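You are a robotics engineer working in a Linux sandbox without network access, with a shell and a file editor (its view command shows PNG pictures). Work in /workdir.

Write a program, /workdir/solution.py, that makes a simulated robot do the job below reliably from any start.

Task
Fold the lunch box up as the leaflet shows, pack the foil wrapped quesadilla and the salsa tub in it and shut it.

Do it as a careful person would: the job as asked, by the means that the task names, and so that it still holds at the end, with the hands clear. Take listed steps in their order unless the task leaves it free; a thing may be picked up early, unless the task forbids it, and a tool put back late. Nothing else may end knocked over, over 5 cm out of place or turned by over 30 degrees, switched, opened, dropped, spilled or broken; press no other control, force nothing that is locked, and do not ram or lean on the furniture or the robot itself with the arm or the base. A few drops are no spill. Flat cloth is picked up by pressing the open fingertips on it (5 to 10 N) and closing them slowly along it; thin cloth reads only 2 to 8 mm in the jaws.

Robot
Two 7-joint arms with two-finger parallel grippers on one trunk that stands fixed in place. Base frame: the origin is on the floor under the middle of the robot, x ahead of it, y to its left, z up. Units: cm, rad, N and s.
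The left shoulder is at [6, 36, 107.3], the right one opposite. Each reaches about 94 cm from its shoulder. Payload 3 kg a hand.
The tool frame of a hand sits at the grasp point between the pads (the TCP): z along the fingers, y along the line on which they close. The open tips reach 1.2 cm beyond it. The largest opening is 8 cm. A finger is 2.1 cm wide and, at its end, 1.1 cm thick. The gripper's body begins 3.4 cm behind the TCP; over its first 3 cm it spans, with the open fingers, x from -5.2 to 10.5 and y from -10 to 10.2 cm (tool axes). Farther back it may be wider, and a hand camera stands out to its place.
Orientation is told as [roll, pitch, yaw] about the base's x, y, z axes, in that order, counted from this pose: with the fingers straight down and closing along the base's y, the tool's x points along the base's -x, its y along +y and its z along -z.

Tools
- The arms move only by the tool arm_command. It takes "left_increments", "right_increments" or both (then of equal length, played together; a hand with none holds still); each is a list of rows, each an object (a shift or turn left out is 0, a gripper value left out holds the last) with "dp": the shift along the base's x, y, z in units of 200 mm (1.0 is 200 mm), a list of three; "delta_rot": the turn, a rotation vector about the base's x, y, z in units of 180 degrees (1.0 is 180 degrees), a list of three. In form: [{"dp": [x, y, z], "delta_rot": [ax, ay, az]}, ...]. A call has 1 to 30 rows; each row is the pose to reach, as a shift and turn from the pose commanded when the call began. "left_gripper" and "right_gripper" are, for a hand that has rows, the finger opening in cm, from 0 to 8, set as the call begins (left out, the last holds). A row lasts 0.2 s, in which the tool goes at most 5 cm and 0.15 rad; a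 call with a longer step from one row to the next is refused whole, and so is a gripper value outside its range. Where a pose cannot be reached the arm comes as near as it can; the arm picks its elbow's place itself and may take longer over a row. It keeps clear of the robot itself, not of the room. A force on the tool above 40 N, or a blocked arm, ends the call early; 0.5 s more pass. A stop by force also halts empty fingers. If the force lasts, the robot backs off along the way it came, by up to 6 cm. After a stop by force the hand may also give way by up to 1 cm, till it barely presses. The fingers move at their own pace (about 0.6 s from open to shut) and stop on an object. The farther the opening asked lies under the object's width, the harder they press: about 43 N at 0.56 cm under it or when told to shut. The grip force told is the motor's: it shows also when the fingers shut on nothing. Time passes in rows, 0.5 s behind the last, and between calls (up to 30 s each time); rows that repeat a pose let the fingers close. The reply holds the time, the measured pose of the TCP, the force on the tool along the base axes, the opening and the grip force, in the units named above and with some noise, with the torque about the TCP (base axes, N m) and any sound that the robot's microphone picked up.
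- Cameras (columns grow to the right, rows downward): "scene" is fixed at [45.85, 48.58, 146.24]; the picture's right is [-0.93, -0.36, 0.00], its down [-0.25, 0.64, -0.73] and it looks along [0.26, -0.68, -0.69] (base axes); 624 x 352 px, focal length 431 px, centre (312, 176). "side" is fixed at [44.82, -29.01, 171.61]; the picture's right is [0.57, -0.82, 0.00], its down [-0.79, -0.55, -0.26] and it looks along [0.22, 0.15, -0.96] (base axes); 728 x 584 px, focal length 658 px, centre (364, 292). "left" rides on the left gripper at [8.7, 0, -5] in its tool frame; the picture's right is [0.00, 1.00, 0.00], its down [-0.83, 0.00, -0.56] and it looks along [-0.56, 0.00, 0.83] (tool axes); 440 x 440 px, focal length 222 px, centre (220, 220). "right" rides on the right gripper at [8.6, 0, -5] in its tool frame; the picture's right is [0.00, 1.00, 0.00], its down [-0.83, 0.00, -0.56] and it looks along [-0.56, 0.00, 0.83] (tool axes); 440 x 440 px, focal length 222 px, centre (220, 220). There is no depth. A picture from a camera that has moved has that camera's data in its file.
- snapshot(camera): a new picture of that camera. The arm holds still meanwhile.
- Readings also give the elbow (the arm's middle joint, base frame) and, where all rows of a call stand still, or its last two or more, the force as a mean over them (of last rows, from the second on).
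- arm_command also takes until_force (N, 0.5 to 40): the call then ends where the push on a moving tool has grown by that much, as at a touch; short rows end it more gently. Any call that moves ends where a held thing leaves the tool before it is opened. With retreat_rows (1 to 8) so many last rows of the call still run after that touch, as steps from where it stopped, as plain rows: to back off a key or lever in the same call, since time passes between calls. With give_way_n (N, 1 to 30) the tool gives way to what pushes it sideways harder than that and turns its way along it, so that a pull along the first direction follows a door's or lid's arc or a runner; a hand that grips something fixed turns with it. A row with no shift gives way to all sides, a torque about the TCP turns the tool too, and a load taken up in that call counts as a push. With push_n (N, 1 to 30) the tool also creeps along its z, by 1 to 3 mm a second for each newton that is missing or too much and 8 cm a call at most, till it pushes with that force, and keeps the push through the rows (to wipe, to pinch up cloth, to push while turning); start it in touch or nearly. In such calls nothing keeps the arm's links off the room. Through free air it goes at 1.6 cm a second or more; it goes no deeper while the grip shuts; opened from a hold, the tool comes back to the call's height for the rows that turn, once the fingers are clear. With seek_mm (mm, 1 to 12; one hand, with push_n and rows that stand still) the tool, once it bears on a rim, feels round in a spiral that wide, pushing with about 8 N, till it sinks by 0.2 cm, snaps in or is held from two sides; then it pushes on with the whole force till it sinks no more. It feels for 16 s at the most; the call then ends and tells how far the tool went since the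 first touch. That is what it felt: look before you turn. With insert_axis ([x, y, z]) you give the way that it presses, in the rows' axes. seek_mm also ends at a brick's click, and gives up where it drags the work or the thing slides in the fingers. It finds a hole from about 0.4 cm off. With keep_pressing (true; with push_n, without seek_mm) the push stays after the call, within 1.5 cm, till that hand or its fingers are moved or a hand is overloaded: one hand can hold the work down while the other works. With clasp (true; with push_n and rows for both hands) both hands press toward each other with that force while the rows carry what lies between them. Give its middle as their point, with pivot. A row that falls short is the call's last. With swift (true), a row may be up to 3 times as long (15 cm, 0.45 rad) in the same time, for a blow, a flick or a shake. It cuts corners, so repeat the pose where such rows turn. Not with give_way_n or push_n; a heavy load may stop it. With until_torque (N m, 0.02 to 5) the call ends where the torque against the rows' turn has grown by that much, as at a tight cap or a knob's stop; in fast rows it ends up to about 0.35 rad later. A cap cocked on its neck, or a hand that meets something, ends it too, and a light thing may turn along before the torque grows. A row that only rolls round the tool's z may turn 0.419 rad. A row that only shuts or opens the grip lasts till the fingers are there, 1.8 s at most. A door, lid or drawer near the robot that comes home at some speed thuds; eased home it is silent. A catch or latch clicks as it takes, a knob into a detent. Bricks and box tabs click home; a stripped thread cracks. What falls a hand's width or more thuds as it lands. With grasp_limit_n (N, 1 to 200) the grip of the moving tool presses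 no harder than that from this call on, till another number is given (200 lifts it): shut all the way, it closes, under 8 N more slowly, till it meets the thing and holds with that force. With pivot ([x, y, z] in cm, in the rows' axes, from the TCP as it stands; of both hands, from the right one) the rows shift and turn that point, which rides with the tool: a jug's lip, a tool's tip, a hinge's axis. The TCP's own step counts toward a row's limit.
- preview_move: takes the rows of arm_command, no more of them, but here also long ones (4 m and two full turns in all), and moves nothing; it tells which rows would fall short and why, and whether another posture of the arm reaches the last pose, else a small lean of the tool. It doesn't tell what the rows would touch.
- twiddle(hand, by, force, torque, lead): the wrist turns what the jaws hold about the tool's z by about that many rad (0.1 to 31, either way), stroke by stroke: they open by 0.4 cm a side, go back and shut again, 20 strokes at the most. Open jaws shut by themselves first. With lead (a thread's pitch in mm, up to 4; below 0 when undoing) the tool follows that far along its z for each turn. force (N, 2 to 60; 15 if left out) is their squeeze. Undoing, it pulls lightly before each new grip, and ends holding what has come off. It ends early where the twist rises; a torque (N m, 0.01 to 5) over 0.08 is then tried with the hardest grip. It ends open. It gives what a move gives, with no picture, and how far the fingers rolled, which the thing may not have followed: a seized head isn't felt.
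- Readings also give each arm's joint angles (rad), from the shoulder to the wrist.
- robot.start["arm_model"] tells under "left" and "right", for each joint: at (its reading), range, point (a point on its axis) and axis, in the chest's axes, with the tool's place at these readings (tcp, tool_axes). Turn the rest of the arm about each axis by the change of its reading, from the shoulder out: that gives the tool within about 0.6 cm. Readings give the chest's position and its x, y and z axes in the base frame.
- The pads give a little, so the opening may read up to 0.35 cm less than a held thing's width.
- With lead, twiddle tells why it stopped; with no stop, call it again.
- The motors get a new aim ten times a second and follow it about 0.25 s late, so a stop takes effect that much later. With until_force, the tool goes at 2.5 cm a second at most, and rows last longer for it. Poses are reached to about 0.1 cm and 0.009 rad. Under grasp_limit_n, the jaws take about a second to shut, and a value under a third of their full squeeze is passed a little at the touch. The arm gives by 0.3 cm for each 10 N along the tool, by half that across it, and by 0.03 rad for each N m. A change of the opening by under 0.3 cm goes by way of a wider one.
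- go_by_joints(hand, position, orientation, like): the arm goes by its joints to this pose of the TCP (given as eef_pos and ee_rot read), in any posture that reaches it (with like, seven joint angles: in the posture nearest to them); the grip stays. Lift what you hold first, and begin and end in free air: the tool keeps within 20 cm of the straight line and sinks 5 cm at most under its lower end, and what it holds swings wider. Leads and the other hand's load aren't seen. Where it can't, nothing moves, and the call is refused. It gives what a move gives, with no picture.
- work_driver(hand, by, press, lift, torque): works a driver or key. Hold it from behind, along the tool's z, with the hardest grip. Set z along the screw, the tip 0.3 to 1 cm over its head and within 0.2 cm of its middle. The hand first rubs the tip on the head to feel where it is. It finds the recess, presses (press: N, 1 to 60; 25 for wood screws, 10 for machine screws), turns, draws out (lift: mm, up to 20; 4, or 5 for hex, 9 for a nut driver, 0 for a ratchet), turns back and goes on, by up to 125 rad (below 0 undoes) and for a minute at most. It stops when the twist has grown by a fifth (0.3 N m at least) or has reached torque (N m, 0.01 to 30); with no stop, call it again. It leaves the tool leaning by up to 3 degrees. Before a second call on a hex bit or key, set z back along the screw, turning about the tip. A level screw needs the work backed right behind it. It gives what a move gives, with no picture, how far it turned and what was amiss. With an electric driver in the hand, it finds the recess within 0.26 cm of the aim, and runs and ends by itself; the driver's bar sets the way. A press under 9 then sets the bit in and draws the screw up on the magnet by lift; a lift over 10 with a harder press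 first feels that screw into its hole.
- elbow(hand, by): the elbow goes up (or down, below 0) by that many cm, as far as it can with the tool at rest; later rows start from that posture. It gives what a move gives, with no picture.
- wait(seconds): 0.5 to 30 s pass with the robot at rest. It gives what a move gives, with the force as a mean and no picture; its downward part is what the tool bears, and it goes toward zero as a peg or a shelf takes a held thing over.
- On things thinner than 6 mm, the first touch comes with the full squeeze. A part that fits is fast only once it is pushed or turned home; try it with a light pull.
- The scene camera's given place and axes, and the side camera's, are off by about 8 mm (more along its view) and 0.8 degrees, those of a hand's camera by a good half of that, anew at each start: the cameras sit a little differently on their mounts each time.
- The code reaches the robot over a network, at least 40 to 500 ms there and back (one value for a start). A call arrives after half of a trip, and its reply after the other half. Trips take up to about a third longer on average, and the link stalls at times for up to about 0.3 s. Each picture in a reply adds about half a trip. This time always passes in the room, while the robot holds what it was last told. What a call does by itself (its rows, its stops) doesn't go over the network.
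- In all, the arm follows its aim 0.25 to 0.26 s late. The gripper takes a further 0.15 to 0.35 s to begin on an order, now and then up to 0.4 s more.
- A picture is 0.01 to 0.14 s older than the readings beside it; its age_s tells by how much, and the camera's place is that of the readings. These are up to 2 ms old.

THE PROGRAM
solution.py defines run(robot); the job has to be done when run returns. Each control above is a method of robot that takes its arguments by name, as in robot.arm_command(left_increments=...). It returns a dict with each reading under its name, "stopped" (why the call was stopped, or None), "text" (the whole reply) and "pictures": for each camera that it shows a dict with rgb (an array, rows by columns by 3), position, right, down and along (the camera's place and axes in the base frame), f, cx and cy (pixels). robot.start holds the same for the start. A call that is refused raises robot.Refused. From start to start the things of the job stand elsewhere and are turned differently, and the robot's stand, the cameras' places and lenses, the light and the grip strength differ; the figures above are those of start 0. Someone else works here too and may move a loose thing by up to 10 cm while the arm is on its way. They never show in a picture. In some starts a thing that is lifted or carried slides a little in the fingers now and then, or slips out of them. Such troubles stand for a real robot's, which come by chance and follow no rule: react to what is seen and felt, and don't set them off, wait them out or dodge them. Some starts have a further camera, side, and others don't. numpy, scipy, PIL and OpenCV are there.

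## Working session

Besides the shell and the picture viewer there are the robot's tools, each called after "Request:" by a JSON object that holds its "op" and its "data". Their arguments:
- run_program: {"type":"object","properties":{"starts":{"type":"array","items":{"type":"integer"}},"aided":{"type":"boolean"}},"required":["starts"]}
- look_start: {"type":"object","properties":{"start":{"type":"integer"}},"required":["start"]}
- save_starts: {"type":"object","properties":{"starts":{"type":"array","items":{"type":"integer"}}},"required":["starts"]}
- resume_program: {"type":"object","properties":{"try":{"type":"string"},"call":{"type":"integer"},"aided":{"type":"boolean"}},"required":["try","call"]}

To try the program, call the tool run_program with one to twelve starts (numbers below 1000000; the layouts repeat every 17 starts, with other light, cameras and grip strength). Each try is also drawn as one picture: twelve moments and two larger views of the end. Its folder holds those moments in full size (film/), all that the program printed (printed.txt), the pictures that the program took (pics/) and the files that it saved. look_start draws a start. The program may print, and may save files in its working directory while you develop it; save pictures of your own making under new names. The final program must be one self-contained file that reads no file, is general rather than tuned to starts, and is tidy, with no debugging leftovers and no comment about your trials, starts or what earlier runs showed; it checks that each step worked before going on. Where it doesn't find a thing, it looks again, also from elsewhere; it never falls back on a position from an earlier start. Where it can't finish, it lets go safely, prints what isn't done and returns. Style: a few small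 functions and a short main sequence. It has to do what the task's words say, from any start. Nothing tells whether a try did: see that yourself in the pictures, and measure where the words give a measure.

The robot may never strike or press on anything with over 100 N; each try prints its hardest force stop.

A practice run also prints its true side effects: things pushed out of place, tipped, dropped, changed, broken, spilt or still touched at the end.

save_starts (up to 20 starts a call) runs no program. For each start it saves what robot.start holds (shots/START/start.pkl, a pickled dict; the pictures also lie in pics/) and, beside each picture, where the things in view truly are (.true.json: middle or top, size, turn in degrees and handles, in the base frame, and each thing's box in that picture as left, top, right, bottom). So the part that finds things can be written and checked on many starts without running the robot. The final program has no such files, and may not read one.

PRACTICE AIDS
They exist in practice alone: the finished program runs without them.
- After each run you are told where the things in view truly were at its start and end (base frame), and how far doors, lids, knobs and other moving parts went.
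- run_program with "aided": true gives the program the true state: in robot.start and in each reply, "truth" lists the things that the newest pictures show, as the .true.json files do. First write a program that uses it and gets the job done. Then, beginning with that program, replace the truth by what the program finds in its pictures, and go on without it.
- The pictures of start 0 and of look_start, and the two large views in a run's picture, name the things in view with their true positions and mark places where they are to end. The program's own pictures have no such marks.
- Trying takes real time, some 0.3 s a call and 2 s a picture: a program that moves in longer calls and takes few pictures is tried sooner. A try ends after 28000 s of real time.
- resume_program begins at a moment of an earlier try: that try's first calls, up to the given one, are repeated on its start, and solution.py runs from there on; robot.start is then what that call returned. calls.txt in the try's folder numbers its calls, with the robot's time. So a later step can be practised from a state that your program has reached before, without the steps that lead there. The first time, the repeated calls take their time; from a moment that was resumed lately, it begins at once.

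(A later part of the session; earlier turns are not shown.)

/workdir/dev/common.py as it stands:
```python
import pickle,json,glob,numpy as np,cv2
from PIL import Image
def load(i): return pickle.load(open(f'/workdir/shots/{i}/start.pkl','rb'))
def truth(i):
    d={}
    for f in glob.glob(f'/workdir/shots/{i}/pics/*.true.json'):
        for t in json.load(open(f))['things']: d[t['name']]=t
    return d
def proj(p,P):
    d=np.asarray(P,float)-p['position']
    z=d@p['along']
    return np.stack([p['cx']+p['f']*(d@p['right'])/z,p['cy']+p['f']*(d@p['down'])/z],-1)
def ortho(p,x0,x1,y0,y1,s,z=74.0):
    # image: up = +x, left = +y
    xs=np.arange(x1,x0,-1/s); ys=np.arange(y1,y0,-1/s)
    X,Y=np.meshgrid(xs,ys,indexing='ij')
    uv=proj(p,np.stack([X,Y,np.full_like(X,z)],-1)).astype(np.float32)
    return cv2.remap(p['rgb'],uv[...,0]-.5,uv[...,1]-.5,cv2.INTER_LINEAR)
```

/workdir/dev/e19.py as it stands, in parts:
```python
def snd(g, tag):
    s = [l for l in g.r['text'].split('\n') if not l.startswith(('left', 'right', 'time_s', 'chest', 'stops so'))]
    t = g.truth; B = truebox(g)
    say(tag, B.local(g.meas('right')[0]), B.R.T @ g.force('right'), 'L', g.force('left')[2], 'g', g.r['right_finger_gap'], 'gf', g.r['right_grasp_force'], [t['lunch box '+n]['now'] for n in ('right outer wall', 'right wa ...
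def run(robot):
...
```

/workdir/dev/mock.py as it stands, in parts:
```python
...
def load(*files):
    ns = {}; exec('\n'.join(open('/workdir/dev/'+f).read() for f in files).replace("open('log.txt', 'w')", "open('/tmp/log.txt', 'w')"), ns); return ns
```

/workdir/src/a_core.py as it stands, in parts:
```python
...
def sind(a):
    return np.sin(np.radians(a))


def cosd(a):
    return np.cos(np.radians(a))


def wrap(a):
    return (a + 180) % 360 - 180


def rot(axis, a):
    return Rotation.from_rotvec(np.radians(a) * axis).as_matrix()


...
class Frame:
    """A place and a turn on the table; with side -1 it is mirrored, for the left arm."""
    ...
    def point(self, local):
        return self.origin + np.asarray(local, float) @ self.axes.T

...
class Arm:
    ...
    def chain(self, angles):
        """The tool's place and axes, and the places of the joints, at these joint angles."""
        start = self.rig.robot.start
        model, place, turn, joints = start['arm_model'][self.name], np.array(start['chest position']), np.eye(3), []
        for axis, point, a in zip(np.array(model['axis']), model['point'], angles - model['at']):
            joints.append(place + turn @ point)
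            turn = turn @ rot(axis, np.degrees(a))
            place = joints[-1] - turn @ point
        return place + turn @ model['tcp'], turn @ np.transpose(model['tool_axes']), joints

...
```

```bash
cd /workdir; for d in $(ls -d runs/* | tail -2); do echo $d; grep "asked\|STOP\|NOTE\|REFUSED" $d/log.txt; done; cat $(ls -d runs/* | tail -1)/log.txt | cut -c1-150 | tail -24
```

```text
runs/084_start10
asked -77.0 [ 1.3 10.3  0. ] got -21.0 [0.64 6.32 0.  ]
asked -56.0 [0.76 3.88 0.  ] got -11.0 [0.49 2.01 0.  ]
asked -45.0 [0.27 1.87 0.  ] got -6.0 [-0.02  0.99  0.  ]
runs/084_start13
asked -100.0 [-7.78  8.61  0.  ] got -34.0 [-5.34  5.61  0.  ]
asked -88.0 [-2.34  2.8   0.  ] got -13.0 [-1.    1.97  0.  ]
asked -75.0 [-1.34  0.84  0.  ] got -12.0 [-0.62  1.    0.  ]
[21] run:13 l[0.1 3.9 1.5] F[1.7 3.3 10.0] g7.99 r[-28.2 -3.5 31.2] F[-0.6 -0.1 -0.4] g8.01 |  @66.0,-20.0,32
[22] run:14 l[2.0 6.8 1.5] F[1.3 -1.3 10.1] g8.00 |  @59.8,-15.9,5
[23] run:14 l[2.5 6.8 1.5] F[-1.4 -2.7 10.2] g7.97 |  @58.3,-15.0,-2
asked -100.0 [-7.78  8.61  0.  ] got -34.0 [-5.34  5.61  0.  ]
[24] run:17 l[2.5 6.8 1.8] F[0.6 -1.2 -0.3] g7.99 |  @58.2,-14.8,-2
[25] run:17 l[2.6 6.8 12.0] F[0.4 0.4 -0.5] g7.99 |  @58.2,-14.8,-2
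[26] run:13 l[2.5 6.8 13.3] F[-0.1 0.3 -1.2] g7.99 r[-13.4 -23.6 31.2] F[-0.4 0.4 0.6] g8.01 |  @58.2,-14.8,-2
[27] run:13 l[0.0 4.0 13.2] F[-0.8 -0.2 0.1] g7.99 |  @58.2,-14.8,-2
[28] run:13 l[0.1 4.0 5.2] F[0.9 1.0 0.1] g7.99 |  @58.2,-14.8,-2
[29] run:13 l[0.0 3.9 1.8] F[-0.7 -0.3 -0.4] g7.99 |  @58.2,-14.8,-2
[30] run:13 l[0.0 3.9 1.5] F[1.5 0.0 6.0] g7.98 |  @58.2,-14.8,-2
[31] run:14 l[1.4 4.4 1.5] F[0.2 -0.7 8.6] g7.98 |  @56.3,-12.7,-15
asked -88.0 [-2.34  2.8   0.  ] got -13.0 [-1.    1.97  0.  ]
[32] run:17 l[1.5 4.5 2.1] F[-0.4 0.7 -0.7] g7.99 |  @56.3,-12.7,-15
[33] run:17 l[1.6 4.5 12.1] F[-0.2 -0.1 0.2] g7.99 |  @56.3,-12.7,-15
[34] run:13 l[1.6 4.5 13.2] F[1.1 0.4 -0.3] g7.99 |  @56.3,-12.7,-15
[35] run:13 l[0.0 4.0 13.2] F[0.2 0.1 0.2] g7.99 |  @56.3,-12.7,-15
[36] run:13 l[-0.2 4.0 5.2] F[-0.3 0.1 -0.5] g7.99 |  @56.3,-12.7,-15
[37] run:13 l[-0.1 4.0 1.9] F[0.5 -0.0 -0.2] g7.99 |  @56.3,-12.7,-15
[38] run:13 l[-0.2 4.0 1.5] F[2.4 2.1 10.5] g7.99 r[-5.4 -27.5 31.2] F[-0.7 -0.9 0.5] g8.01 |  @56.3,-12.7,-15
[39] run:14 l[0.5 3.4 1.5] F[-2.2 -1.9 9.6] g7.98 |  @54.9,-11.4,-27
asked -75.0 [-1.34  0.84  0.  ] got -12.0 [-0.62  1.    0.  ]
[40] run:17 l[0.7 3.5 1.8] F[-0.1 0.4 -0.4] g7.99 |  @54.9,-11.3,-27
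[41] run:17 l[0.7 3.5 11.8] F[0.5 0.4 0.4] g7.99 r[2.4 -28.6 31.2] F[1.0 -1.2 0.7] g8.01 |  @54.9,-11.3,-27
```

```bash
cd /workdir; python3 - <<'E'
import pickle,glob,numpy as np,cv2
from PIL import Image
rows=[]
for d in ('084_start13','084_start10'):
    ims=[cv2.resize(pickle.load(open(f,'rb'))['picture']['rgb'],(300,300),interpolation=cv2.INTER_AREA) for f in sorted(glob.glob(f'runs/{d}/look*.pkl'))]
    rows+= [np.hstack(ims[0::2]),np.hstack(ims[1::2])]
Image.fromarray(np.vstack(rows)).save('/tmp/a.png')
p=pickle.load(open(f,'rb')) if 0 else None
E
```

```text
(no output)
```

View /tmp/a.png

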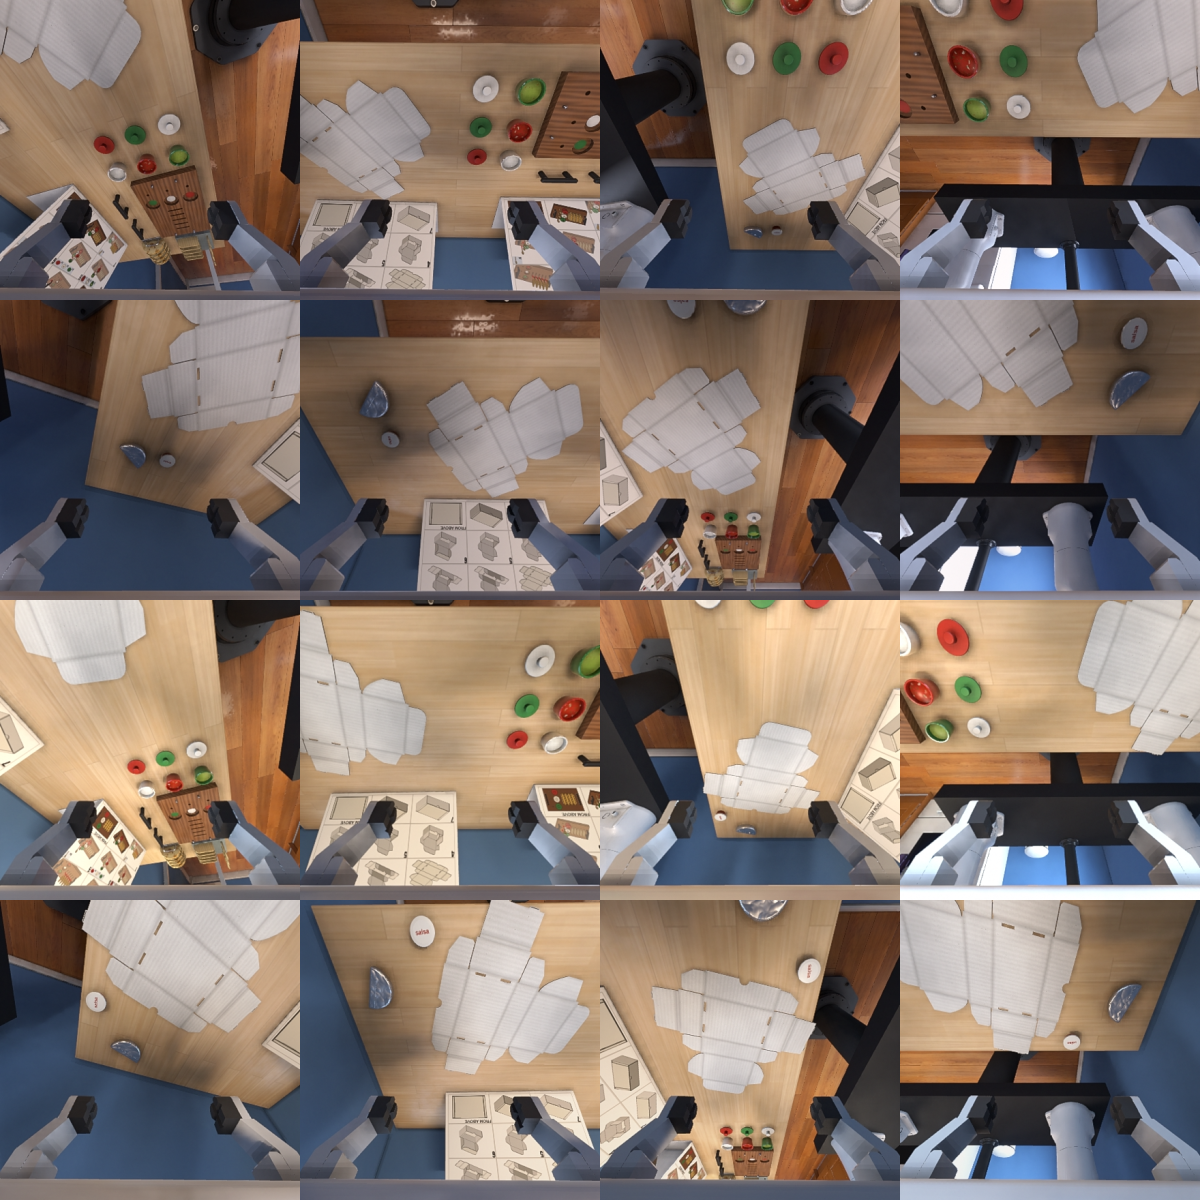

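```bash
cd /workdir; python3 - <<'E'
import sys; sys.path.insert(0,'dev')
from common import *
import pickle,glob
np.set_printoptions(precision=2,suppress=True,linewidth=200)
def feats(rgb):
    c=np.log(cv2.GaussianBlur(rgb.astype(np.float32),(0,0),1)+6); return np.dstack([c[...,0]-c[...,2],c[...,1]-(c[...,0]+c[...,2])/2,c.mean(2)])
def stat(p,T):
    b=T['lunch box']; a=np.radians(b['yaw']); R=np.array([[np.cos(a),-np.sin(a)],[np.sin(a),np.cos(a)]]); F=feats(p['rgb']); out=[]
    for pts in ([(u,v) for u in np.linspace(-6,6,9) for v in np.linspace(-9,23,20)], [(k*u,v) for k in(-1,1) for u,v in [(16,8),(17,9),(15,12),(14,15),(14,18),(10,23),(9,25),(16,-8),(3,27)]]):
        P=np.c_[np.array(pts)@R.T+b['centre'][:2],np.full(len(pts),74.2)]; uv=proj(p,P).astype(int); ok=(uv>0).all(1)&(uv[:,0]<F.shape[1])&(uv[:,1]<min(F.shape[0],280 if F.shape[1]==440 else 999))
        out.append(np.median(F[uv[ok,1],uv[ok,0]],0) if ok.sum()>5 else None)
    return out
for i in range(17):
    S=load(i); T=truth(i); o=f'{i:2d}'
    for k in ('left','right','side'):
        c,w=stat(S['pictures'][k],T)
        o+=f' | {k[0]} '+(f'{c} d{w-c}' if c is not None and w is not None else '-')
    print(o)
for d in ('084_start13','084_start10'):
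    for f in sorted(glob.glob(f'runs/{d}/look*.pkl')):
        L=pickle.load(open(f,'rb')); c,w=stat(L['picture'],L['truth'])
        if c is not None and w is not None: print(d,L['camera'],c,w-c)
E
```

```text
 0 | l [ 0.08 -0.01  5.2 ] d[ 0.38  0.04 -0.15] | r [ 0.12 -0.02  5.31] d[ 0.42  0.05 -0.22] | s [ 0.09 -0.02  5.28] d[ 0.41  0.05 -0.06]
 1 | l [-0.03 -0.02  5.13] d[ 0.38  0.04 -0.08] | r [ 0.06 -0.01  5.33] d[ 0.44  0.04 -0.18] | s [ 0.08 -0.03  5.2 ] d[ 0.39  0.04 -0.03]
 2 | l [ 0.   -0.02  4.98] d[ 0.38  0.03 -0.33] | r [-0.01 -0.01  5.21] d[ 0.5   0.05 -0.39] | s [ 0.05 -0.01  5.06] d[ 0.45  0.04 -0.35]
 3 | l [0.03 0.01 5.04] d[ 0.44  0.04 -0.23] | r - | s [0.05 0.   5.09] d[ 0.44  0.05 -0.24]
 4 | l [ 0.07 -0.01  5.01] d[ 0.38  0.04 -0.25] | r [0.02 0.   5.23] d[ 0.38  0.04 -0.23] | s [ 0.03 -0.    5.31] d[ 0.38  0.04 -0.24]
 5 | l [ 0.18 -0.01  4.95] d[ 0.4   0.04 -0.12] | r [ 0.15 -0.    5.1 ] d[ 0.44  0.05 -0.15] | s [0.1  0.   4.91] d[ 0.43  0.04 -0.11]
 6 | l [ 0.08 -0.02  5.02] d[ 0.35  0.04 -0.11] | r [ 0.09 -0.03  5.02] d[ 0.43  0.05 -0.11] | s [ 0.01 -0.02  5.09] d[ 0.42  0.05 -0.15]
 7 | l [ 0.03 -0.02  5.02] d[ 0.39  0.04 -0.36] | r [ 0.06 -0.02  5.17] d[ 0.38  0.04 -0.36] | s [-0.02 -0.03  5.12] d[ 0.36  0.03 -0.24]
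 8 | l [ 0.08 -0.02  4.77] d[ 0.4   0.03 -0.22] | r [ 0.06 -0.02  4.87] d[ 0.38  0.04 -0.15] | s [ 0.02 -0.03  5.21] d[ 0.39  0.04 -0.16]
 9 | l [ 0.01 -0.01  5.11] d[ 0.4   0.05 -0.26] | r [ 0.   -0.01  5.32] d[ 0.39  0.04 -0.21] | s [ 0.01 -0.    5.25] d[ 0.44  0.03 -0.31]
10 | l [ 0.04 -0.    5.21] d[ 0.37  0.04 -0.11] | r [ 0.04 -0.01  5.21] d[ 0.38  0.04 -0.12] | s [-0.03 -0.01  5.32] d[ 0.38  0.04 -0.14]
11 | l [ 0.03 -0.01  5.11] d[ 0.4   0.04 -0.33] | r [ 0.06 -0.02  5.19] d[ 0.41  0.05 -0.32] | s [-0.02 -0.    5.22] d[ 0.42  0.04 -0.33]
12 | l [ 0.04 -0.    5.02] d[ 0.41  0.03 -0.4 ] | r [0.02 0.   5.3 ] d[ 0.42  0.04 -0.37] | s [ 0.06 -0.01  5.23] d[-0.01 -0.   -0.26]
13 | l [ 0.04 -0.03  5.04] d[ 0.38  0.03 -0.29] | r - | s [ 0.07 -0.03  5.17] d[ 0.4   0.04 -0.17]
14 | l [-0.12 -0.    5.13] d[ 0.36  0.04 -0.2 ] | r [-0.08 -0.01  5.28] d[ 0.44  0.05 -0.25] | s [-0.1  -0.01  5.22] d[ 0.42  0.05 -0.22]
15 | l [ 0.04 -0.    5.14] d[ 0.38  0.04 -0.03] | r [0.05 0.   5.26] d[ 0.36  0.04 -0.12] | s [ 0.05 -0.    5.14] d[ 0.38  0.04 -0.06]
16 | l [ 0.07 -0.    5.38] d[ 0.41  0.05 -0.28] | r [0.05 0.02 5.52] d[ 0.41  0.05 -0.33] | s [ 0.06 -0.01  5.51] d[ 0.42  0.04 -0.3 ]
084_start13 left [ 0.03 -0.03  5.07] [ 0.39  0.04 -0.19]
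084_start13 left [ 0.05 -0.03  5.1 ] [ 0.37  0.04 -0.2 ]
084_start13 right [ 0.04 -0.03  5.12] [ 0.39  0.04 -0.23]
084_start13 left [ 0.04 -0.03  5.17] [ 0.39  0.03 -0.23]
084_start13 right [ 0.04 -0.03  5.19] [ 0.4   0.04 -0.25]
084_start13 left [ 0.03 -0.03  5.19] [ 0.41  0.04 -0.25]
084_start13 right [ 0.03 -0.03  5.15] [ 0.39  0.04 -0.21]
084_start10 left [ 0.04 -0.    5.36] [ 0.37  0.03 -0.17]
084_start10 right [ 0.06 -0.01  5.33] [ 0.36  0.03 -0.24]
084_start10 left [ 0.05 -0.    5.32] [ 0.37  0.03 -0.2 ]
084_start10 right [ 0.05 -0.01  5.35] [ 0.37  0.04 -0.21]
084_start10 left [ 0.05 -0.    5.43] [ 0.39  0.04 -0.2 ]
084_start10 right [ 0.05 -0.01  5.36] [ 0.4   0.04 -0.23]
084_start10 left [ 0.04 -0.    5.37] [ 0.4   0.05 -0.23]
084_start10 right [ 0.05 -0.01  5.33] [ 0.38  0.04 -0.15]
```

```bash
cd /workdir; cat > src/b_sight.py <<'E'


# ---------------------------------------------------------------- shapes

def mirrored(half):
    return half + [(-u, v) for u, v in half[::-1]]


def lunch_box():
    """Each panel's parent, a point and the direction of its crease, its outline in the flat blank and its faces."""
    panels = {
        'floor': (None, (0, 0), X, mirrored([(8.33, -5.27), (8.33, 5.27)])),
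        'front': ('floor', (0, -5.27), -X, mirrored([(8, -10.3), (8, -5.27)])),
        'back': ('floor', (0, 5.27), X, mirrored([(8, 5.27), (8, 10.33)])),
        'lid': ('back', (0, 10.33), X, mirrored([(7.2, 10.33), (7.2, 20.5)])),
        'tuck': ('lid', (0, 20.5), X, mirrored([(6.7, 20.5), (6.7, 23), (6, 24.3), (4.6, 24.95)]))}
    ear = [(8, 5.55), (12.5, 5.55), (12.87, 5.95), (12.87, 8.55), (10.4, 10.05), (8, 10.2)]
    for side, k in (('left ', -1), ('right ', 1)):
        for name, parent, crease, outline in (
                ('side', 'floor', 8.33, [(8.33, -5.4), (13.43, -5.4), (13.43, 5.4), (8.33, 5.4)]),
                ('rim', side + 'side', 13.43, [(13.43, -5.05), (14.11, -5.05), (14.11, 5.05), (13.43, 5.05)]),
                ('inner', side + 'rim', 14.11, [(14.11, -5.05), (19.15, -4.7), (19.15, 4.7), (14.11, 5.05)]),
                ('front ear', 'front', 8, [(u, -v) for u, v in ear]),
                ('back ear', 'back', 8, ear),
                ('wing', 'lid', 7.2, [(7.2, 10.6), (8.6, 11), (10, 12.7), (11.35, 15), (11.35, 18.5), (7.2, 19.8)])):
            panels[side + name] = (parent, (k * crease, 0), -k * Y, [(k * u, v) for u, v in outline])
    return {name: (*panel, (0, .3)) for name, panel in panels.items()}


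def lying(outline, faces):
    return {'floor': (None, (0, 0), X, outline, faces)}


class Thing:
    """A thing of convex panels, where it is believed to be and how far each crease is folded."""

    def __init__(self, name, panels):
        self.name, self.panels, self.frame = name, panels, None
        self.folds = dict.fromkeys(panels, 0.)

    def corners(self, frame, folds):
        """For each panel, the corners of its two faces."""
        placed, result = {None: (frame.origin, frame.axes)}, []
        for name, (parent, crease, axis, outline, faces) in self.panels.items():
            (p, R), turn, pivot = placed[parent], rot(axis, folds[name]), np.array([*crease, .15])
            p, R = placed[name] = p + R @ (pivot - turn @ pivot), R @ turn
            result.append(p + np.array([[(u, v, w) for u, v in outline] for w in faces]) @ R.T)
        return result


TUB = lying([(2.1 * cosd(a), 2.1 * sind(a)) for a in range(0, 360, 30)], (1.7, 2))
QUESADILLA = lying([(4.4 * cosd(a), 4.6 * sind(a) - 2.3) for a in range(0, 181, 20)], (1, 1.7))


# ---------------------------------------------------------------- sight

class Picture:
    """A hand camera's picture as warmth: 1 on the table's wood, 0 on white card or foil."""

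    def __init__(self, data, camera):
        self.camera, self.place, self.focal = camera, np.array(data['position']), data['f']
        self.axes = np.array([data['right'], data['down'], data['along']])
        self.centre = np.array([data['cx'], data['cy']]) - .5
        red, _, blue = cv2.split(np.log(cv2.GaussianBlur(np.float32(data['rgb']), (0, 0), .7) + 6))
        self.colour = red - blue

    def pixels(self, points, error):
        """Projects points; error is the camera's shift and small turn on its mount."""
        seen = (points - self.place) @ self.axes.T
        seen = seen + error[:3] + np.cross(np.radians(error[3:]), seen)
        return self.centre + self.focal * seen[..., :2] / np.maximum(seen[..., 2:], .1)

    def warmth(self, pixels, wood):
        """NaN outside the picture and where the hand's own fingers may be."""
        x, y = np.float32(np.moveaxis(pixels, -1, 0))
        colour = cv2.remap(self.colour, x, y, cv2.INTER_LINEAR)
        inside = (abs(x - self.centre[0]) < self.centre[0] - 1) & (y > 1) & (y < self.centre[1] + .3 * self.focal)
        return np.where(inside, 1 + (colour - wood) / .4, np.nan)


class Sight:
    """Finds things by their outlines against the wood, and learns how the cameras sit on the hands."""

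    CELL = .4

    def __init__(self):
        self.error = dict(left=np.zeros(6), right=np.zeros(6))
        self.wood, self.table = {}, 74.
        self.xs, self.ys = np.arange(10, 100, self.CELL), np.arange(-80, 45, self.CELL)

    def learn_wood(self, pictures):
        for camera in self.error:
            colours = np.array([p.colour[:len(p.colour) * 2 // 3] for p in pictures if p.camera == camera])
            counts, bins = np.histogram(colours, 50, (.2, .7))
            peak = bins[np.convolve(counts, np.ones(9), 'same').argmax()]
            self.wood[camera] = np.median(colours[abs(colours - peak) < .1])

    def bare(self, pictures, height):
        """A map of the share of the pictures that see bare table through a place at this height."""
        grid = np.stack(np.broadcast_arrays(self.xs[:, None], self.ys, self.table + height), -1)
        warmth = np.array([p.warmth(p.pixels(grid, self.error[p.camera]), self.wood[p.camera]) for p in pictures])
        wood, white = [np.nansum(np.clip(1.5 - 2.5 * abs(warmth - level), 0, 1), 0) for level in (1, 0)]
        count = np.maximum(1, np.isfinite(warmth).sum(0))
        return np.float32(wood / count), np.float32(white / count)

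    def search(self, thing, pictures, yaws, blocked=()):
        """The best match of the thing's footprint on the whole table, as score and frame."""
        height = thing.panels['floor'][-1][1]
        wood, white = self.bare(pictures, height)
        for corners in blocked:
            cv2.fillConvexPoly(white, self.cells(corners[0], (self.xs[0], self.ys[0])), 0, shift=4)
        best, half = (-1, None), 70 if len(thing.panels) > 1 else 20
        for yaw in yaws:
            inside = np.zeros((2 * half + 1,) * 2, np.float32)
            for corners in thing.corners(Frame((0, 0, 0), yaw), thing.folds):
                if corners[..., 2].max() < 2.5:
                    cv2.fillConvexPoly(inside, self.cells(corners[0], -half * self.CELL), 1, shift=4)
            ring = cv2.dilate(inside, cv2.getStructuringElement(cv2.MORPH_ELLIPSE, (7, 7))) - inside
            score = cv2.filter2D(white, -1, inside / inside.sum() - ring / ring.sum() / 2)
            score += cv2.filter2D(wood - 1, -1, ring / ring.sum() / 2)
            i, j = np.unravel_index(score.argmax(), score.shape)
            if score[i, j] > best[0]:
                best = score[i, j], Frame((self.xs[i], self.ys[j], self.table), yaw)
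        return best

    def cells(self, points, corner):
        return np.int32(16 * (points[:, :2] - corner)[:, ::-1] / self.CELL)

    def edges(self, corners, picture, reach):
        """Pairs points on the expected outline with the nearest change from card to wood across it."""
        polygons = [picture.pixels(c, self.error[picture.camera]).clip(-3000, 3000) for c in corners]
        covered, samples, first = np.zeros(picture.colour.shape, np.uint8), [], 0
        for solid, polygon in zip(corners, polygons):
            cv2.fillConvexPoly(covered, cv2.convexHull(np.int32(16 * polygon.reshape(-1, 2))), 1, shift=4)
            count = solid.shape[1]
            for a, b in zip(range(count), np.roll(range(count), -1)):
                along = polygon[1, b] - polygon[1, a]
                normal = np.array([along[1], -along[0]]) / (np.linalg.norm(along) + 1e-9)
                normal *= np.sign(normal @ (polygon[1, a] - polygon[1].mean(0)))
                face = first + count * int(normal @ (polygon[1, a] - polygon[0, a]) > 0)
                number = int(min(np.linalg.norm(solid[0, b] - solid[0, a]) / .6, np.linalg.norm(along) / 3))
                samples += [(face + a, face + b, (i + .5) / number, *normal) for i in range(number)]
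            first += 2 * count
        samples = np.reshape(samples, (-1, 5))
        at, normals = picture.pixels(on_edges(corners, samples), self.error[picture.camera]), samples[:, 3:]
        offsets = np.arange(-reach - 2, reach + 2.1, .5)
        lines = np.float32(at[:, None] + normals[:, None] * offsets[:, None])
        profile = np.minimum(1, abs(picture.warmth(lines, self.wood[picture.camera])))
        hidden = cv2.remap(covered, lines[..., 0], lines[..., 1], cv2.INTER_NEAREST)[:, abs(offsets - 3) < 1.1].any(1)
        visible = ~hidden & np.isfinite(profile[:, abs(offsets) < 3]).all(1)
        rise = np.nan_to_num(np.diff(profile))
        step = cv2.filter2D(rise, -1, np.array([[.3, .7, 1, 1, 1, 1, 1, .7, .3]]), borderType=cv2.BORDER_CONSTANT)
        middles = offsets[1:] - .25
        peak = (step - .15 * abs(middles) / reach).argmax(1)
        weights = np.maximum(rise, 0) * (abs(middles - middles[peak, None]) < 2.1) + 1e-9
        found = visible & (step[np.arange(len(peak)), peak] > .45)
        targets = (at * normals).sum(1) + weights @ middles / weights.sum(1)
        return samples[found], targets[found], visible.sum()

    def fit(self, thing, pictures, creases=(), reaches=(16, 8, 4, 3), calibrate=False):
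        """Moves the thing and these creases onto the pictured outline. Returns the share of it that matches."""
        frame, folds = thing.frame, thing.folds
        first = np.r_[frame.origin[:2], frame.yaw, [folds[c] for c in creases]]
        doubt = np.r_[3, 3, 10, [15] * len(creases)]
        if calibrate:
            first, doubt = np.r_[first, self.table, np.zeros(12)], np.r_[doubt, 1, [.35] * 12]

        def place(x):
            if calibrate:
                self.table, self.error = x[-13], dict(left=x[-12:-6], right=x[-6:])
            thing.frame, thing.folds = Frame((*x[:2], self.table), x[2]), {**folds, **dict(zip(creases, x[3:]))}
            return thing.corners(thing.frame, thing.folds)

        def misfit(x):
            corners = place(x)
            errors = [(p.pixels(on_edges(corners, samples), self.error[p.camera]) * samples[:, 3:]).sum(1) - targets
                      for p, (samples, targets, _) in zip(pictures, pairs)]
            return np.concatenate(errors + [(x - first) / doubt])
        x = first
        for reach in reaches:
            corners = place(x)
            pairs = [self.edges(corners, p, reach) for p in pictures]
            x = least_squares(misfit, x, loss='cauchy', f_scale=reach / 4, x_scale=doubt, max_nfev=8).x
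        return (abs(misfit(x)[:-len(x)]) < 1.5).sum() / (10 + sum(visible for _, _, visible in pairs))


def on_edges(corners, samples):
    """The points that samples name by two corners and a fraction of the way between them."""
    points = np.vstack([c.reshape(-1, 3) for c in corners])
    start, end = points[samples[:, :2].T.astype(int)]
    return start + samples[:, 2:3] * (end - start)
E
cat > dev/v.py <<'E'
import pickle, glob, time, sys
from PIL import Image
exec(open('/workdir/src/a_core.py').read()+open('/workdir/src/b_sight.py').read())
np.set_printoptions(precision=2, suppress=True, linewidth=200)
def looks(d): return [pickle.load(open(f,'rb')) for f in sorted(glob.glob(f'/workdir/runs/{d}/look*.pkl'))]
def pic(L): p=Picture(L['picture'],L['camera']); p.rgb=L['picture']['rgb']; return p
NAMES={'front':'front wall','back':'back wall','lid':'lid','tuck':'tuck flap',**{f'{s} {a}':f'{s} {b}' for s in('left','right') for a,b in (('side','outer wall'),('rim','wall top'),('inner','inner wall'),('front ear','front ear'),('back ear','back ear'),('wing','lid wing'))}}
def truefolds(T): return {'floor':0.,**{k:T.get('lunch box '+v,{}).get('now',0.) for k,v in NAMES.items()}}
def trueframe(T,n='lunch box'): t=T[n]; return Frame([*t['centre'][:2],74.],t['yaw'])
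def overlay(S,things,p,k=2,dots=True):
    im=cv2.resize(p.rgb,None,fx=k,fy=k,interpolation=cv2.INTER_CUBIC)
    for t in things:
        C=t.corners(t.frame,t.folds); s,tg,n=S.edges(C,p,3)
        for c in C: cv2.polylines(im,[np.int32(16*((p.pixels(c[1],S.error[p.camera]).clip(-2000,2000)+.5)*k-.5))],True,(0,90,255),1,cv2.LINE_AA,4)
        at=p.pixels(on_edges(C,s),S.error[p.camera]); q=at+s[:,3:]*(tg-(at*s[:,3:]).sum(1))[:,None]
        if dots:
            for x in q: cv2.circle(im,tuple(map(int,((x+.5)*k-.5)*16)),16,(255,0,0),-1,cv2.LINE_AA,4)
    return im
E
cat > dev/v1.py <<'E'
exec(open('/workdir/dev/v.py').read())
ims=[]
for d in ('084_start13','084_start10'):
    Ls=looks(d); P=[pic(L) for L in Ls]; T=Ls[-1]['truth']; S=Sight(); S.learn_wood(P); t0=time.time()
    box=Thing('box',lunch_box()); sc,box.frame=S.search(box,P,range(0,360,4)); t1=time.time()
    print(d,S.wood,sc,box.frame.origin,wrap(box.frame.yaw),T['lunch box']['centre'],T['lunch box']['yaw'],t1-t0)
    q=S.fit(box,P,calibrate=True); print(q,box.frame.origin,wrap(box.frame.yaw),S.error,time.time()-t1)
    for n,sh,yaws in (('salsa tub',TUB,[0]),('foil wrapped quesadilla',QUESADILLA,range(0,360,10))):
        t=Thing(n,sh); sc,t.frame=S.search(t,P,yaws,box.corners(box.frame,box.folds)); print(n,sc,t.frame.origin,wrap(t.frame.yaw),end=' '); q=S.fit(t,P,reaches=(6,4,3)); print(q,t.frame.origin,wrap(t.frame.yaw),T[n]['centre'],T[n]['yaw'],T[n].get('size'))
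    U,V=np.meshgrid(np.arange(-21,21,.04),np.arange(27,-12,-.04)); G=box.frame.point(np.dstack([U,V,U*0+.3])); acc=0; w=0
    for p in P:
        px=np.float32(p.pixels(G,S.error[p.camera])); ok=np.isfinite(p.warmth(px,0))/np.linalg.norm(G-p.place,axis=2)**6*1e9
        acc=acc+cv2.remap(np.float32(p.rgb),px[...,0],px[...,1],cv2.INTER_CUBIC)*ok[...,None]; w=w+ok[...,None]
    im=np.uint8(np.clip(acc/(w+1e-9),0,255)).copy()
    for n,(_,_,_,o,_) in box.panels.items(): cv2.polylines(im,[np.int32(16*(np.array(o)*[1,-1]+[21,27])*25)],True,(0,90,255),1,cv2.LINE_AA,4)
    ims.append(im)
Image.fromarray(ims[0]).save('/tmp/a.png')
E
python3 dev/v1.py
```

```text
084_start13 {'left': np.float32(0.44213915), 'right': np.float32(0.43315887)} 0.8726953 [ 66. -20.  74.] 32 [65.9, -20.0, 74.1] 32.0 1.8218579292297363
0.9713993871297242 [ 65.93 -19.93  74.04] 31.993037033564008 {'left': array([-0.01,  0.32,  0.05, -0.35,  0.22,  0.43]), 'right': array([-0.13, -0.06, -0.03, -0.03, -0.2 ,  0.28])} 1.1762356758117676
salsa tub 0.78103846 [ 60.4  -43.2   74.04] 0 0.5769230769230769 [ 60.72 -43.27  74.04] -0.019545623363512732 [60.6, -43.4, 75.0] -2.0 [4.2, 4.2, 2.0]
foil wrapped quesadilla 0.5876518 [66.4  25.6  74.04] 70 0.19540229885057472 [66.67 25.4  74.04] 64.42942426234978 [51.9, -44.6, 74.8] -39.0 [8.8, 4.7, 1.7]
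084_start10 {'left': np.float32(0.43032646), 'right': np.float32(0.43912363)} 0.80543053 [ 54.4 -22.   74. ] -12 [53.8, -22.2, 74.1] -13.0 1.7870478630065918
0.9468283582089553 [ 53.89 -22.2   73.6 ] -13.157514522575639 {'left': array([ 0.15,  0.73,  0.03, -0.11, -0.06, -0.  ]), 'right': array([ 0.11,  0.07,  0.07, -0.36,  0.49,  0.22])} 1.205033779144287
salsa tub 0.72662896 [43.6 25.6 73.6] 0 0.2 [43.45 25.13 73.6 ] -0.21789376072649702 [38.9, -34.1, 75.0] 96.0 [4.2, 4.2, 2.0]
foil wrapped quesadilla 0.5370248 [61.2 36.  73.6] 70 Traceback (most recent call last):
  File "/workdir/dev/v1.py", line 9, in <module>
    t=Thing(n,sh); sc,t.frame=S.search(t,P,yaws,box.corners(box.frame,box.folds)); print(n,sc,t.frame.origin,wrap(t.frame.yaw),end=' '); q=S.fit(t,P,reaches=(6,4,3)); print(q,t.frame.origin,wrap(t.frame.yaw),T[n]['centre'],T[n]['yaw'],T[n].get('size'))
                                                                                                                                           ~~~~~^^^^^^^^^^^^^^^^^^^^^
  File "<string>", line 412, in fit
  File "<string>", line 378, in edges
  File "<string>", line 306, in warmth
cv2.error: OpenCV(4.12.0) /io/opencv/modules/imgproc/src/imgwarp.cpp:1703: error: (-215:Assertion failed) !_map1.empty() in function 'remap'
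```

View /tmp/a.png

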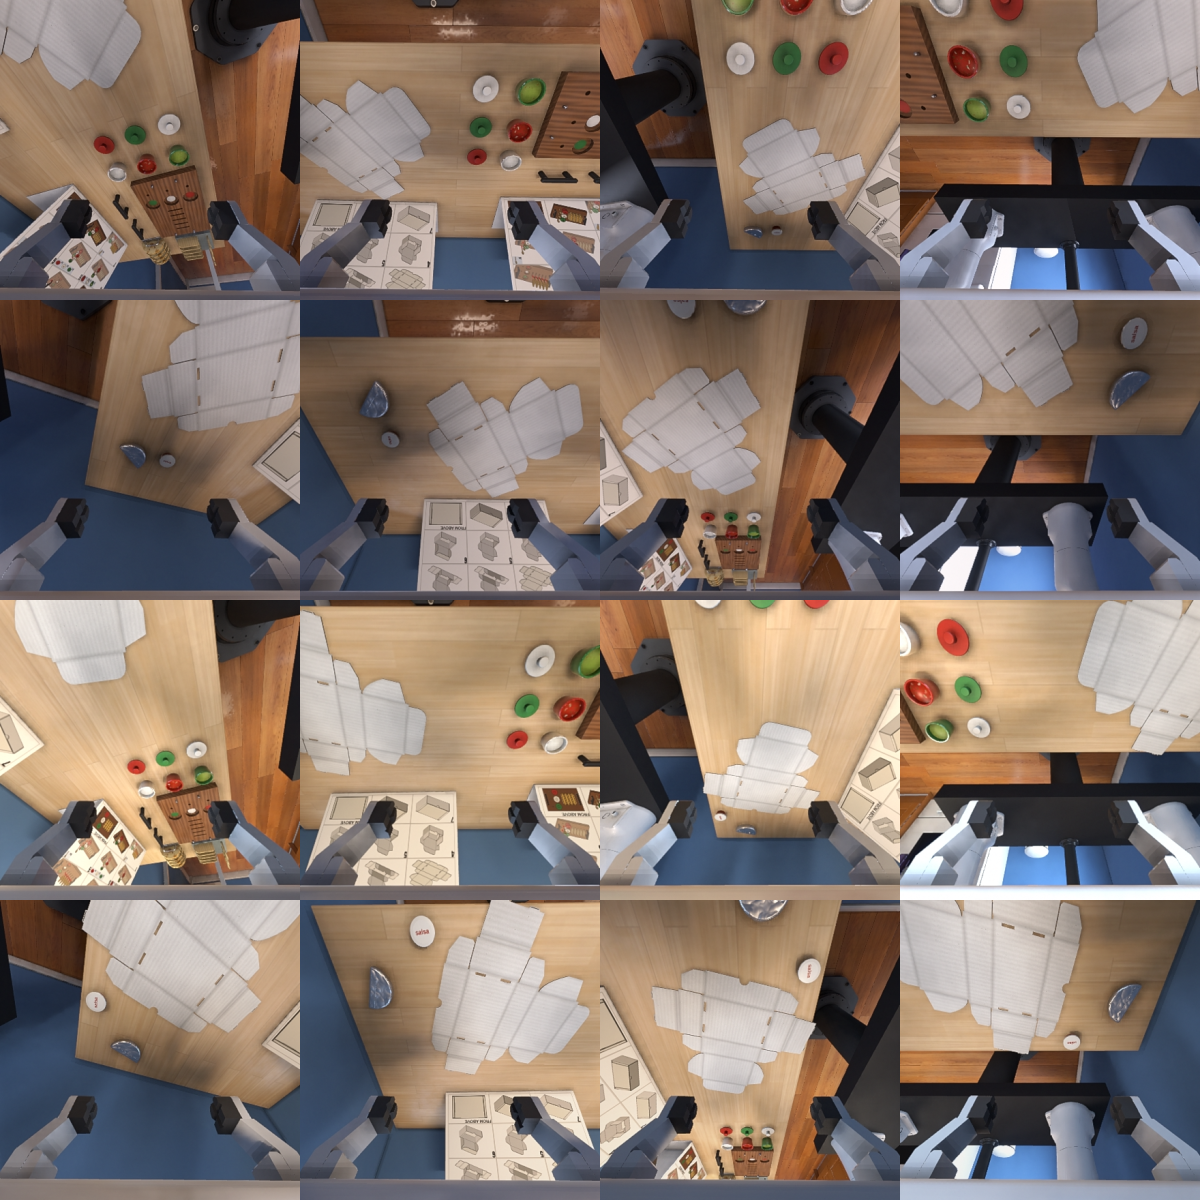

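```bash
cd /workdir; python3 - <<'E'
s=open('src/b_sight.py').read()
a=s.index('    def bare('); b=s.index('    def cells(')
s=s[:a]+'''    def map(self, pictures, height, measure):
        """A measure of the warmth all over a level plane, averaged over the pictures with the nearest foremost."""
        grid = np.stack(np.broadcast_arrays(self.xs[:, None], self.ys, self.table + height), -1)
        warmth = np.array([p.warmth(p.pixels(grid, self.error[p.camera]), self.wood[p.camera]) for p in pictures])
        weights = np.isfinite(warmth) * [(np.linalg.norm(grid - p.place, axis=2) / 40) ** -6 for p in pictures]
        return np.float32(np.nansum(weights * measure(warmth).clip(0, 1), 0) / (weights.sum(0) + 1e-3))

    def table_sides(self, pictures):
        """The x of the table's front edge and the y of its right end."""
        bare = self.map(pictures, 0, lambda warmth: 1.5 - 2.5 * abs(warmth - 1))
        rise = np.r_[-np.ones(5), np.ones(5)]
        front = np.correlate(bare[:, abs(self.ys) < 35].mean(1), rise, 'same')[self.xs < 55].argmax()
        right = np.correlate(bare[front:front + 75].mean(0), rise, 'same')[self.ys < -35].argmax()
        return self.xs[front] - self.CELL / 2, self.ys[right] - self.CELL / 2

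    def search(self, thing, pictures, yaws, blocked=()):
        """The best match of the thing's footprint on the whole table, as score and frame."""
        pale = self.map(pictures, thing.panels['floor'][-1][1], lambda warmth: 1.5 - 2 * warmth)
        for corners in blocked:
            cv2.fillConvexPoly(pale, self.cells(corners[0], (self.xs[0], self.ys[0])), 0, shift=4)
        best, half = (-1, None), 70 if len(thing.panels) > 1 else 20
        for yaw in yaws:
            inside = np.zeros((2 * half + 1,) * 2, np.float32)
            for corners in thing.corners(Frame((0, 0, 0), yaw), thing.folds):
                if corners[..., 2].max() < 2.5:
                    cv2.fillConvexPoly(inside, self.cells(corners[0], -half * self.CELL), 1, shift=4)
            ring = cv2.dilate(inside, cv2.getStructuringElement(cv2.MORPH_ELLIPSE, (5, 5))) - inside
            score = cv2.filter2D(pale, -1, inside / inside.sum() - ring / ring.sum())
            i, j = np.unravel_index(score.argmax(), score.shape)
            if score[i, j] > best[0]:
                best = score[i, j], Frame((self.xs[i], self.ys[j], self.table), yaw)
        return best

'''+s[b:]
s=s.replace("""            first, doubt = np.r_[first, self.table, np.zeros(12)], np.r_[doubt, 1, [.35] * 12]""","""            first, doubt = np.r_[first, np.zeros(12)], np.r_[doubt, [.35] * 12]""")
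s=s.replace("self.table, self.error = x[-13], dict(left=x[-12:-6], right=x[-6:])","self.error = dict(left=x[-12:-6], right=x[-6:])")
s=s.replace("number = int(min(np.linalg.norm(solid[0, b] - solid[0, a]) / .6, np.linalg.norm(along) / 3))","number = 1 + int(min(np.linalg.norm(solid[0, b] - solid[0, a]) / .6, np.linalg.norm(along) / 3))")
open('src/b_sight.py','w').write(s)
s=open('dev/v1.py').read()
s=s.replace("    ims.append(im)","    ims.append(im); print(S.table_sides(P)); maps.append(np.hstack([S.map(P,0,lambda w:1.5-2.5*abs(w-1)),S.map(P,1.9,lambda w:1.5-2*w)]))").replace("ims=[]","ims=[]; maps=[]")
s+="Image.fromarray(cv2.resize(np.uint8(np.vstack(maps)*255),None,fx=1.6,fy=1.6)).save('/tmp/b.png')\n"
open('dev/v1.py','w').write(s)
E
python3 dev/v1.py
```

```text
084_start13 {'left': np.float32(0.44213915), 'right': np.float32(0.43315887)} 0.86116916 [ 66. -20.  74.] 32 [65.9, -20.0, 74.1] 32.0 1.148160696029663
0.9743370402053037 [ 65.94 -19.93  74.  ] 32.00207196533904 {'left': array([-0.02,  0.33,  0.01, -0.37,  0.23,  0.44]), 'right': array([-0.13, -0.04, -0.06, -0.03, -0.2 ,  0.28])} 1.416196584701538
salsa tub 0.82972586 [ 60.4 -43.2  74. ] 0 0.6382978723404256 [ 60.71 -43.28  74.  ] 0.7894620801575911 [60.6, -43.4, 75.0] -2.0 [4.2, 4.2, 2.0]
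foil wrapped quesadilla 0.8918329 [ 52.  -44.4  74. ] -40 0.8807947019867549 [ 52.05 -44.6   74.  ] -39.10924991899003 [51.9, -44.6, 74.8] -39.0 [8.8, 4.7, 1.7]
(np.float64(40.200000000000024), np.float64(-62.59999999999975))
084_start10 {'left': np.float32(0.43032646), 'right': np.float32(0.43912363)} 0.7869565 [ 54.4 -22.   74. ] -12 [53.8, -22.2, 74.1] -13.0 1.0448579788208008
0.9502762430939227 [ 53.89 -22.2   74.  ] -13.157996474291622 {'left': array([ 0.14,  0.51,  0.36, -0.12, -0.06, -0.  ]), 'right': array([ 0.11, -0.16,  0.4 , -0.38,  0.5 ,  0.21])} 1.5207760334014893
salsa tub 0.7852908 [ 39.2 -34.   74. ] 0 0.839622641509434 [ 39.05 -34.05  74.  ] -0.07587195495929677 [38.9, -34.1, 75.0] 96.0 [4.2, 4.2, 2.0]
foil wrapped quesadilla 0.85464174 [ 48.8 -43.6  74. ] -20 0.935064935064935 [ 49.02 -43.94  74.  ] -19.00881443412368 [48.8, -44.0, 74.8] -19.0 [8.8, 4.7, 1.7]
(np.float64(35.00000000000002), np.float64(-52.59999999999961))
```

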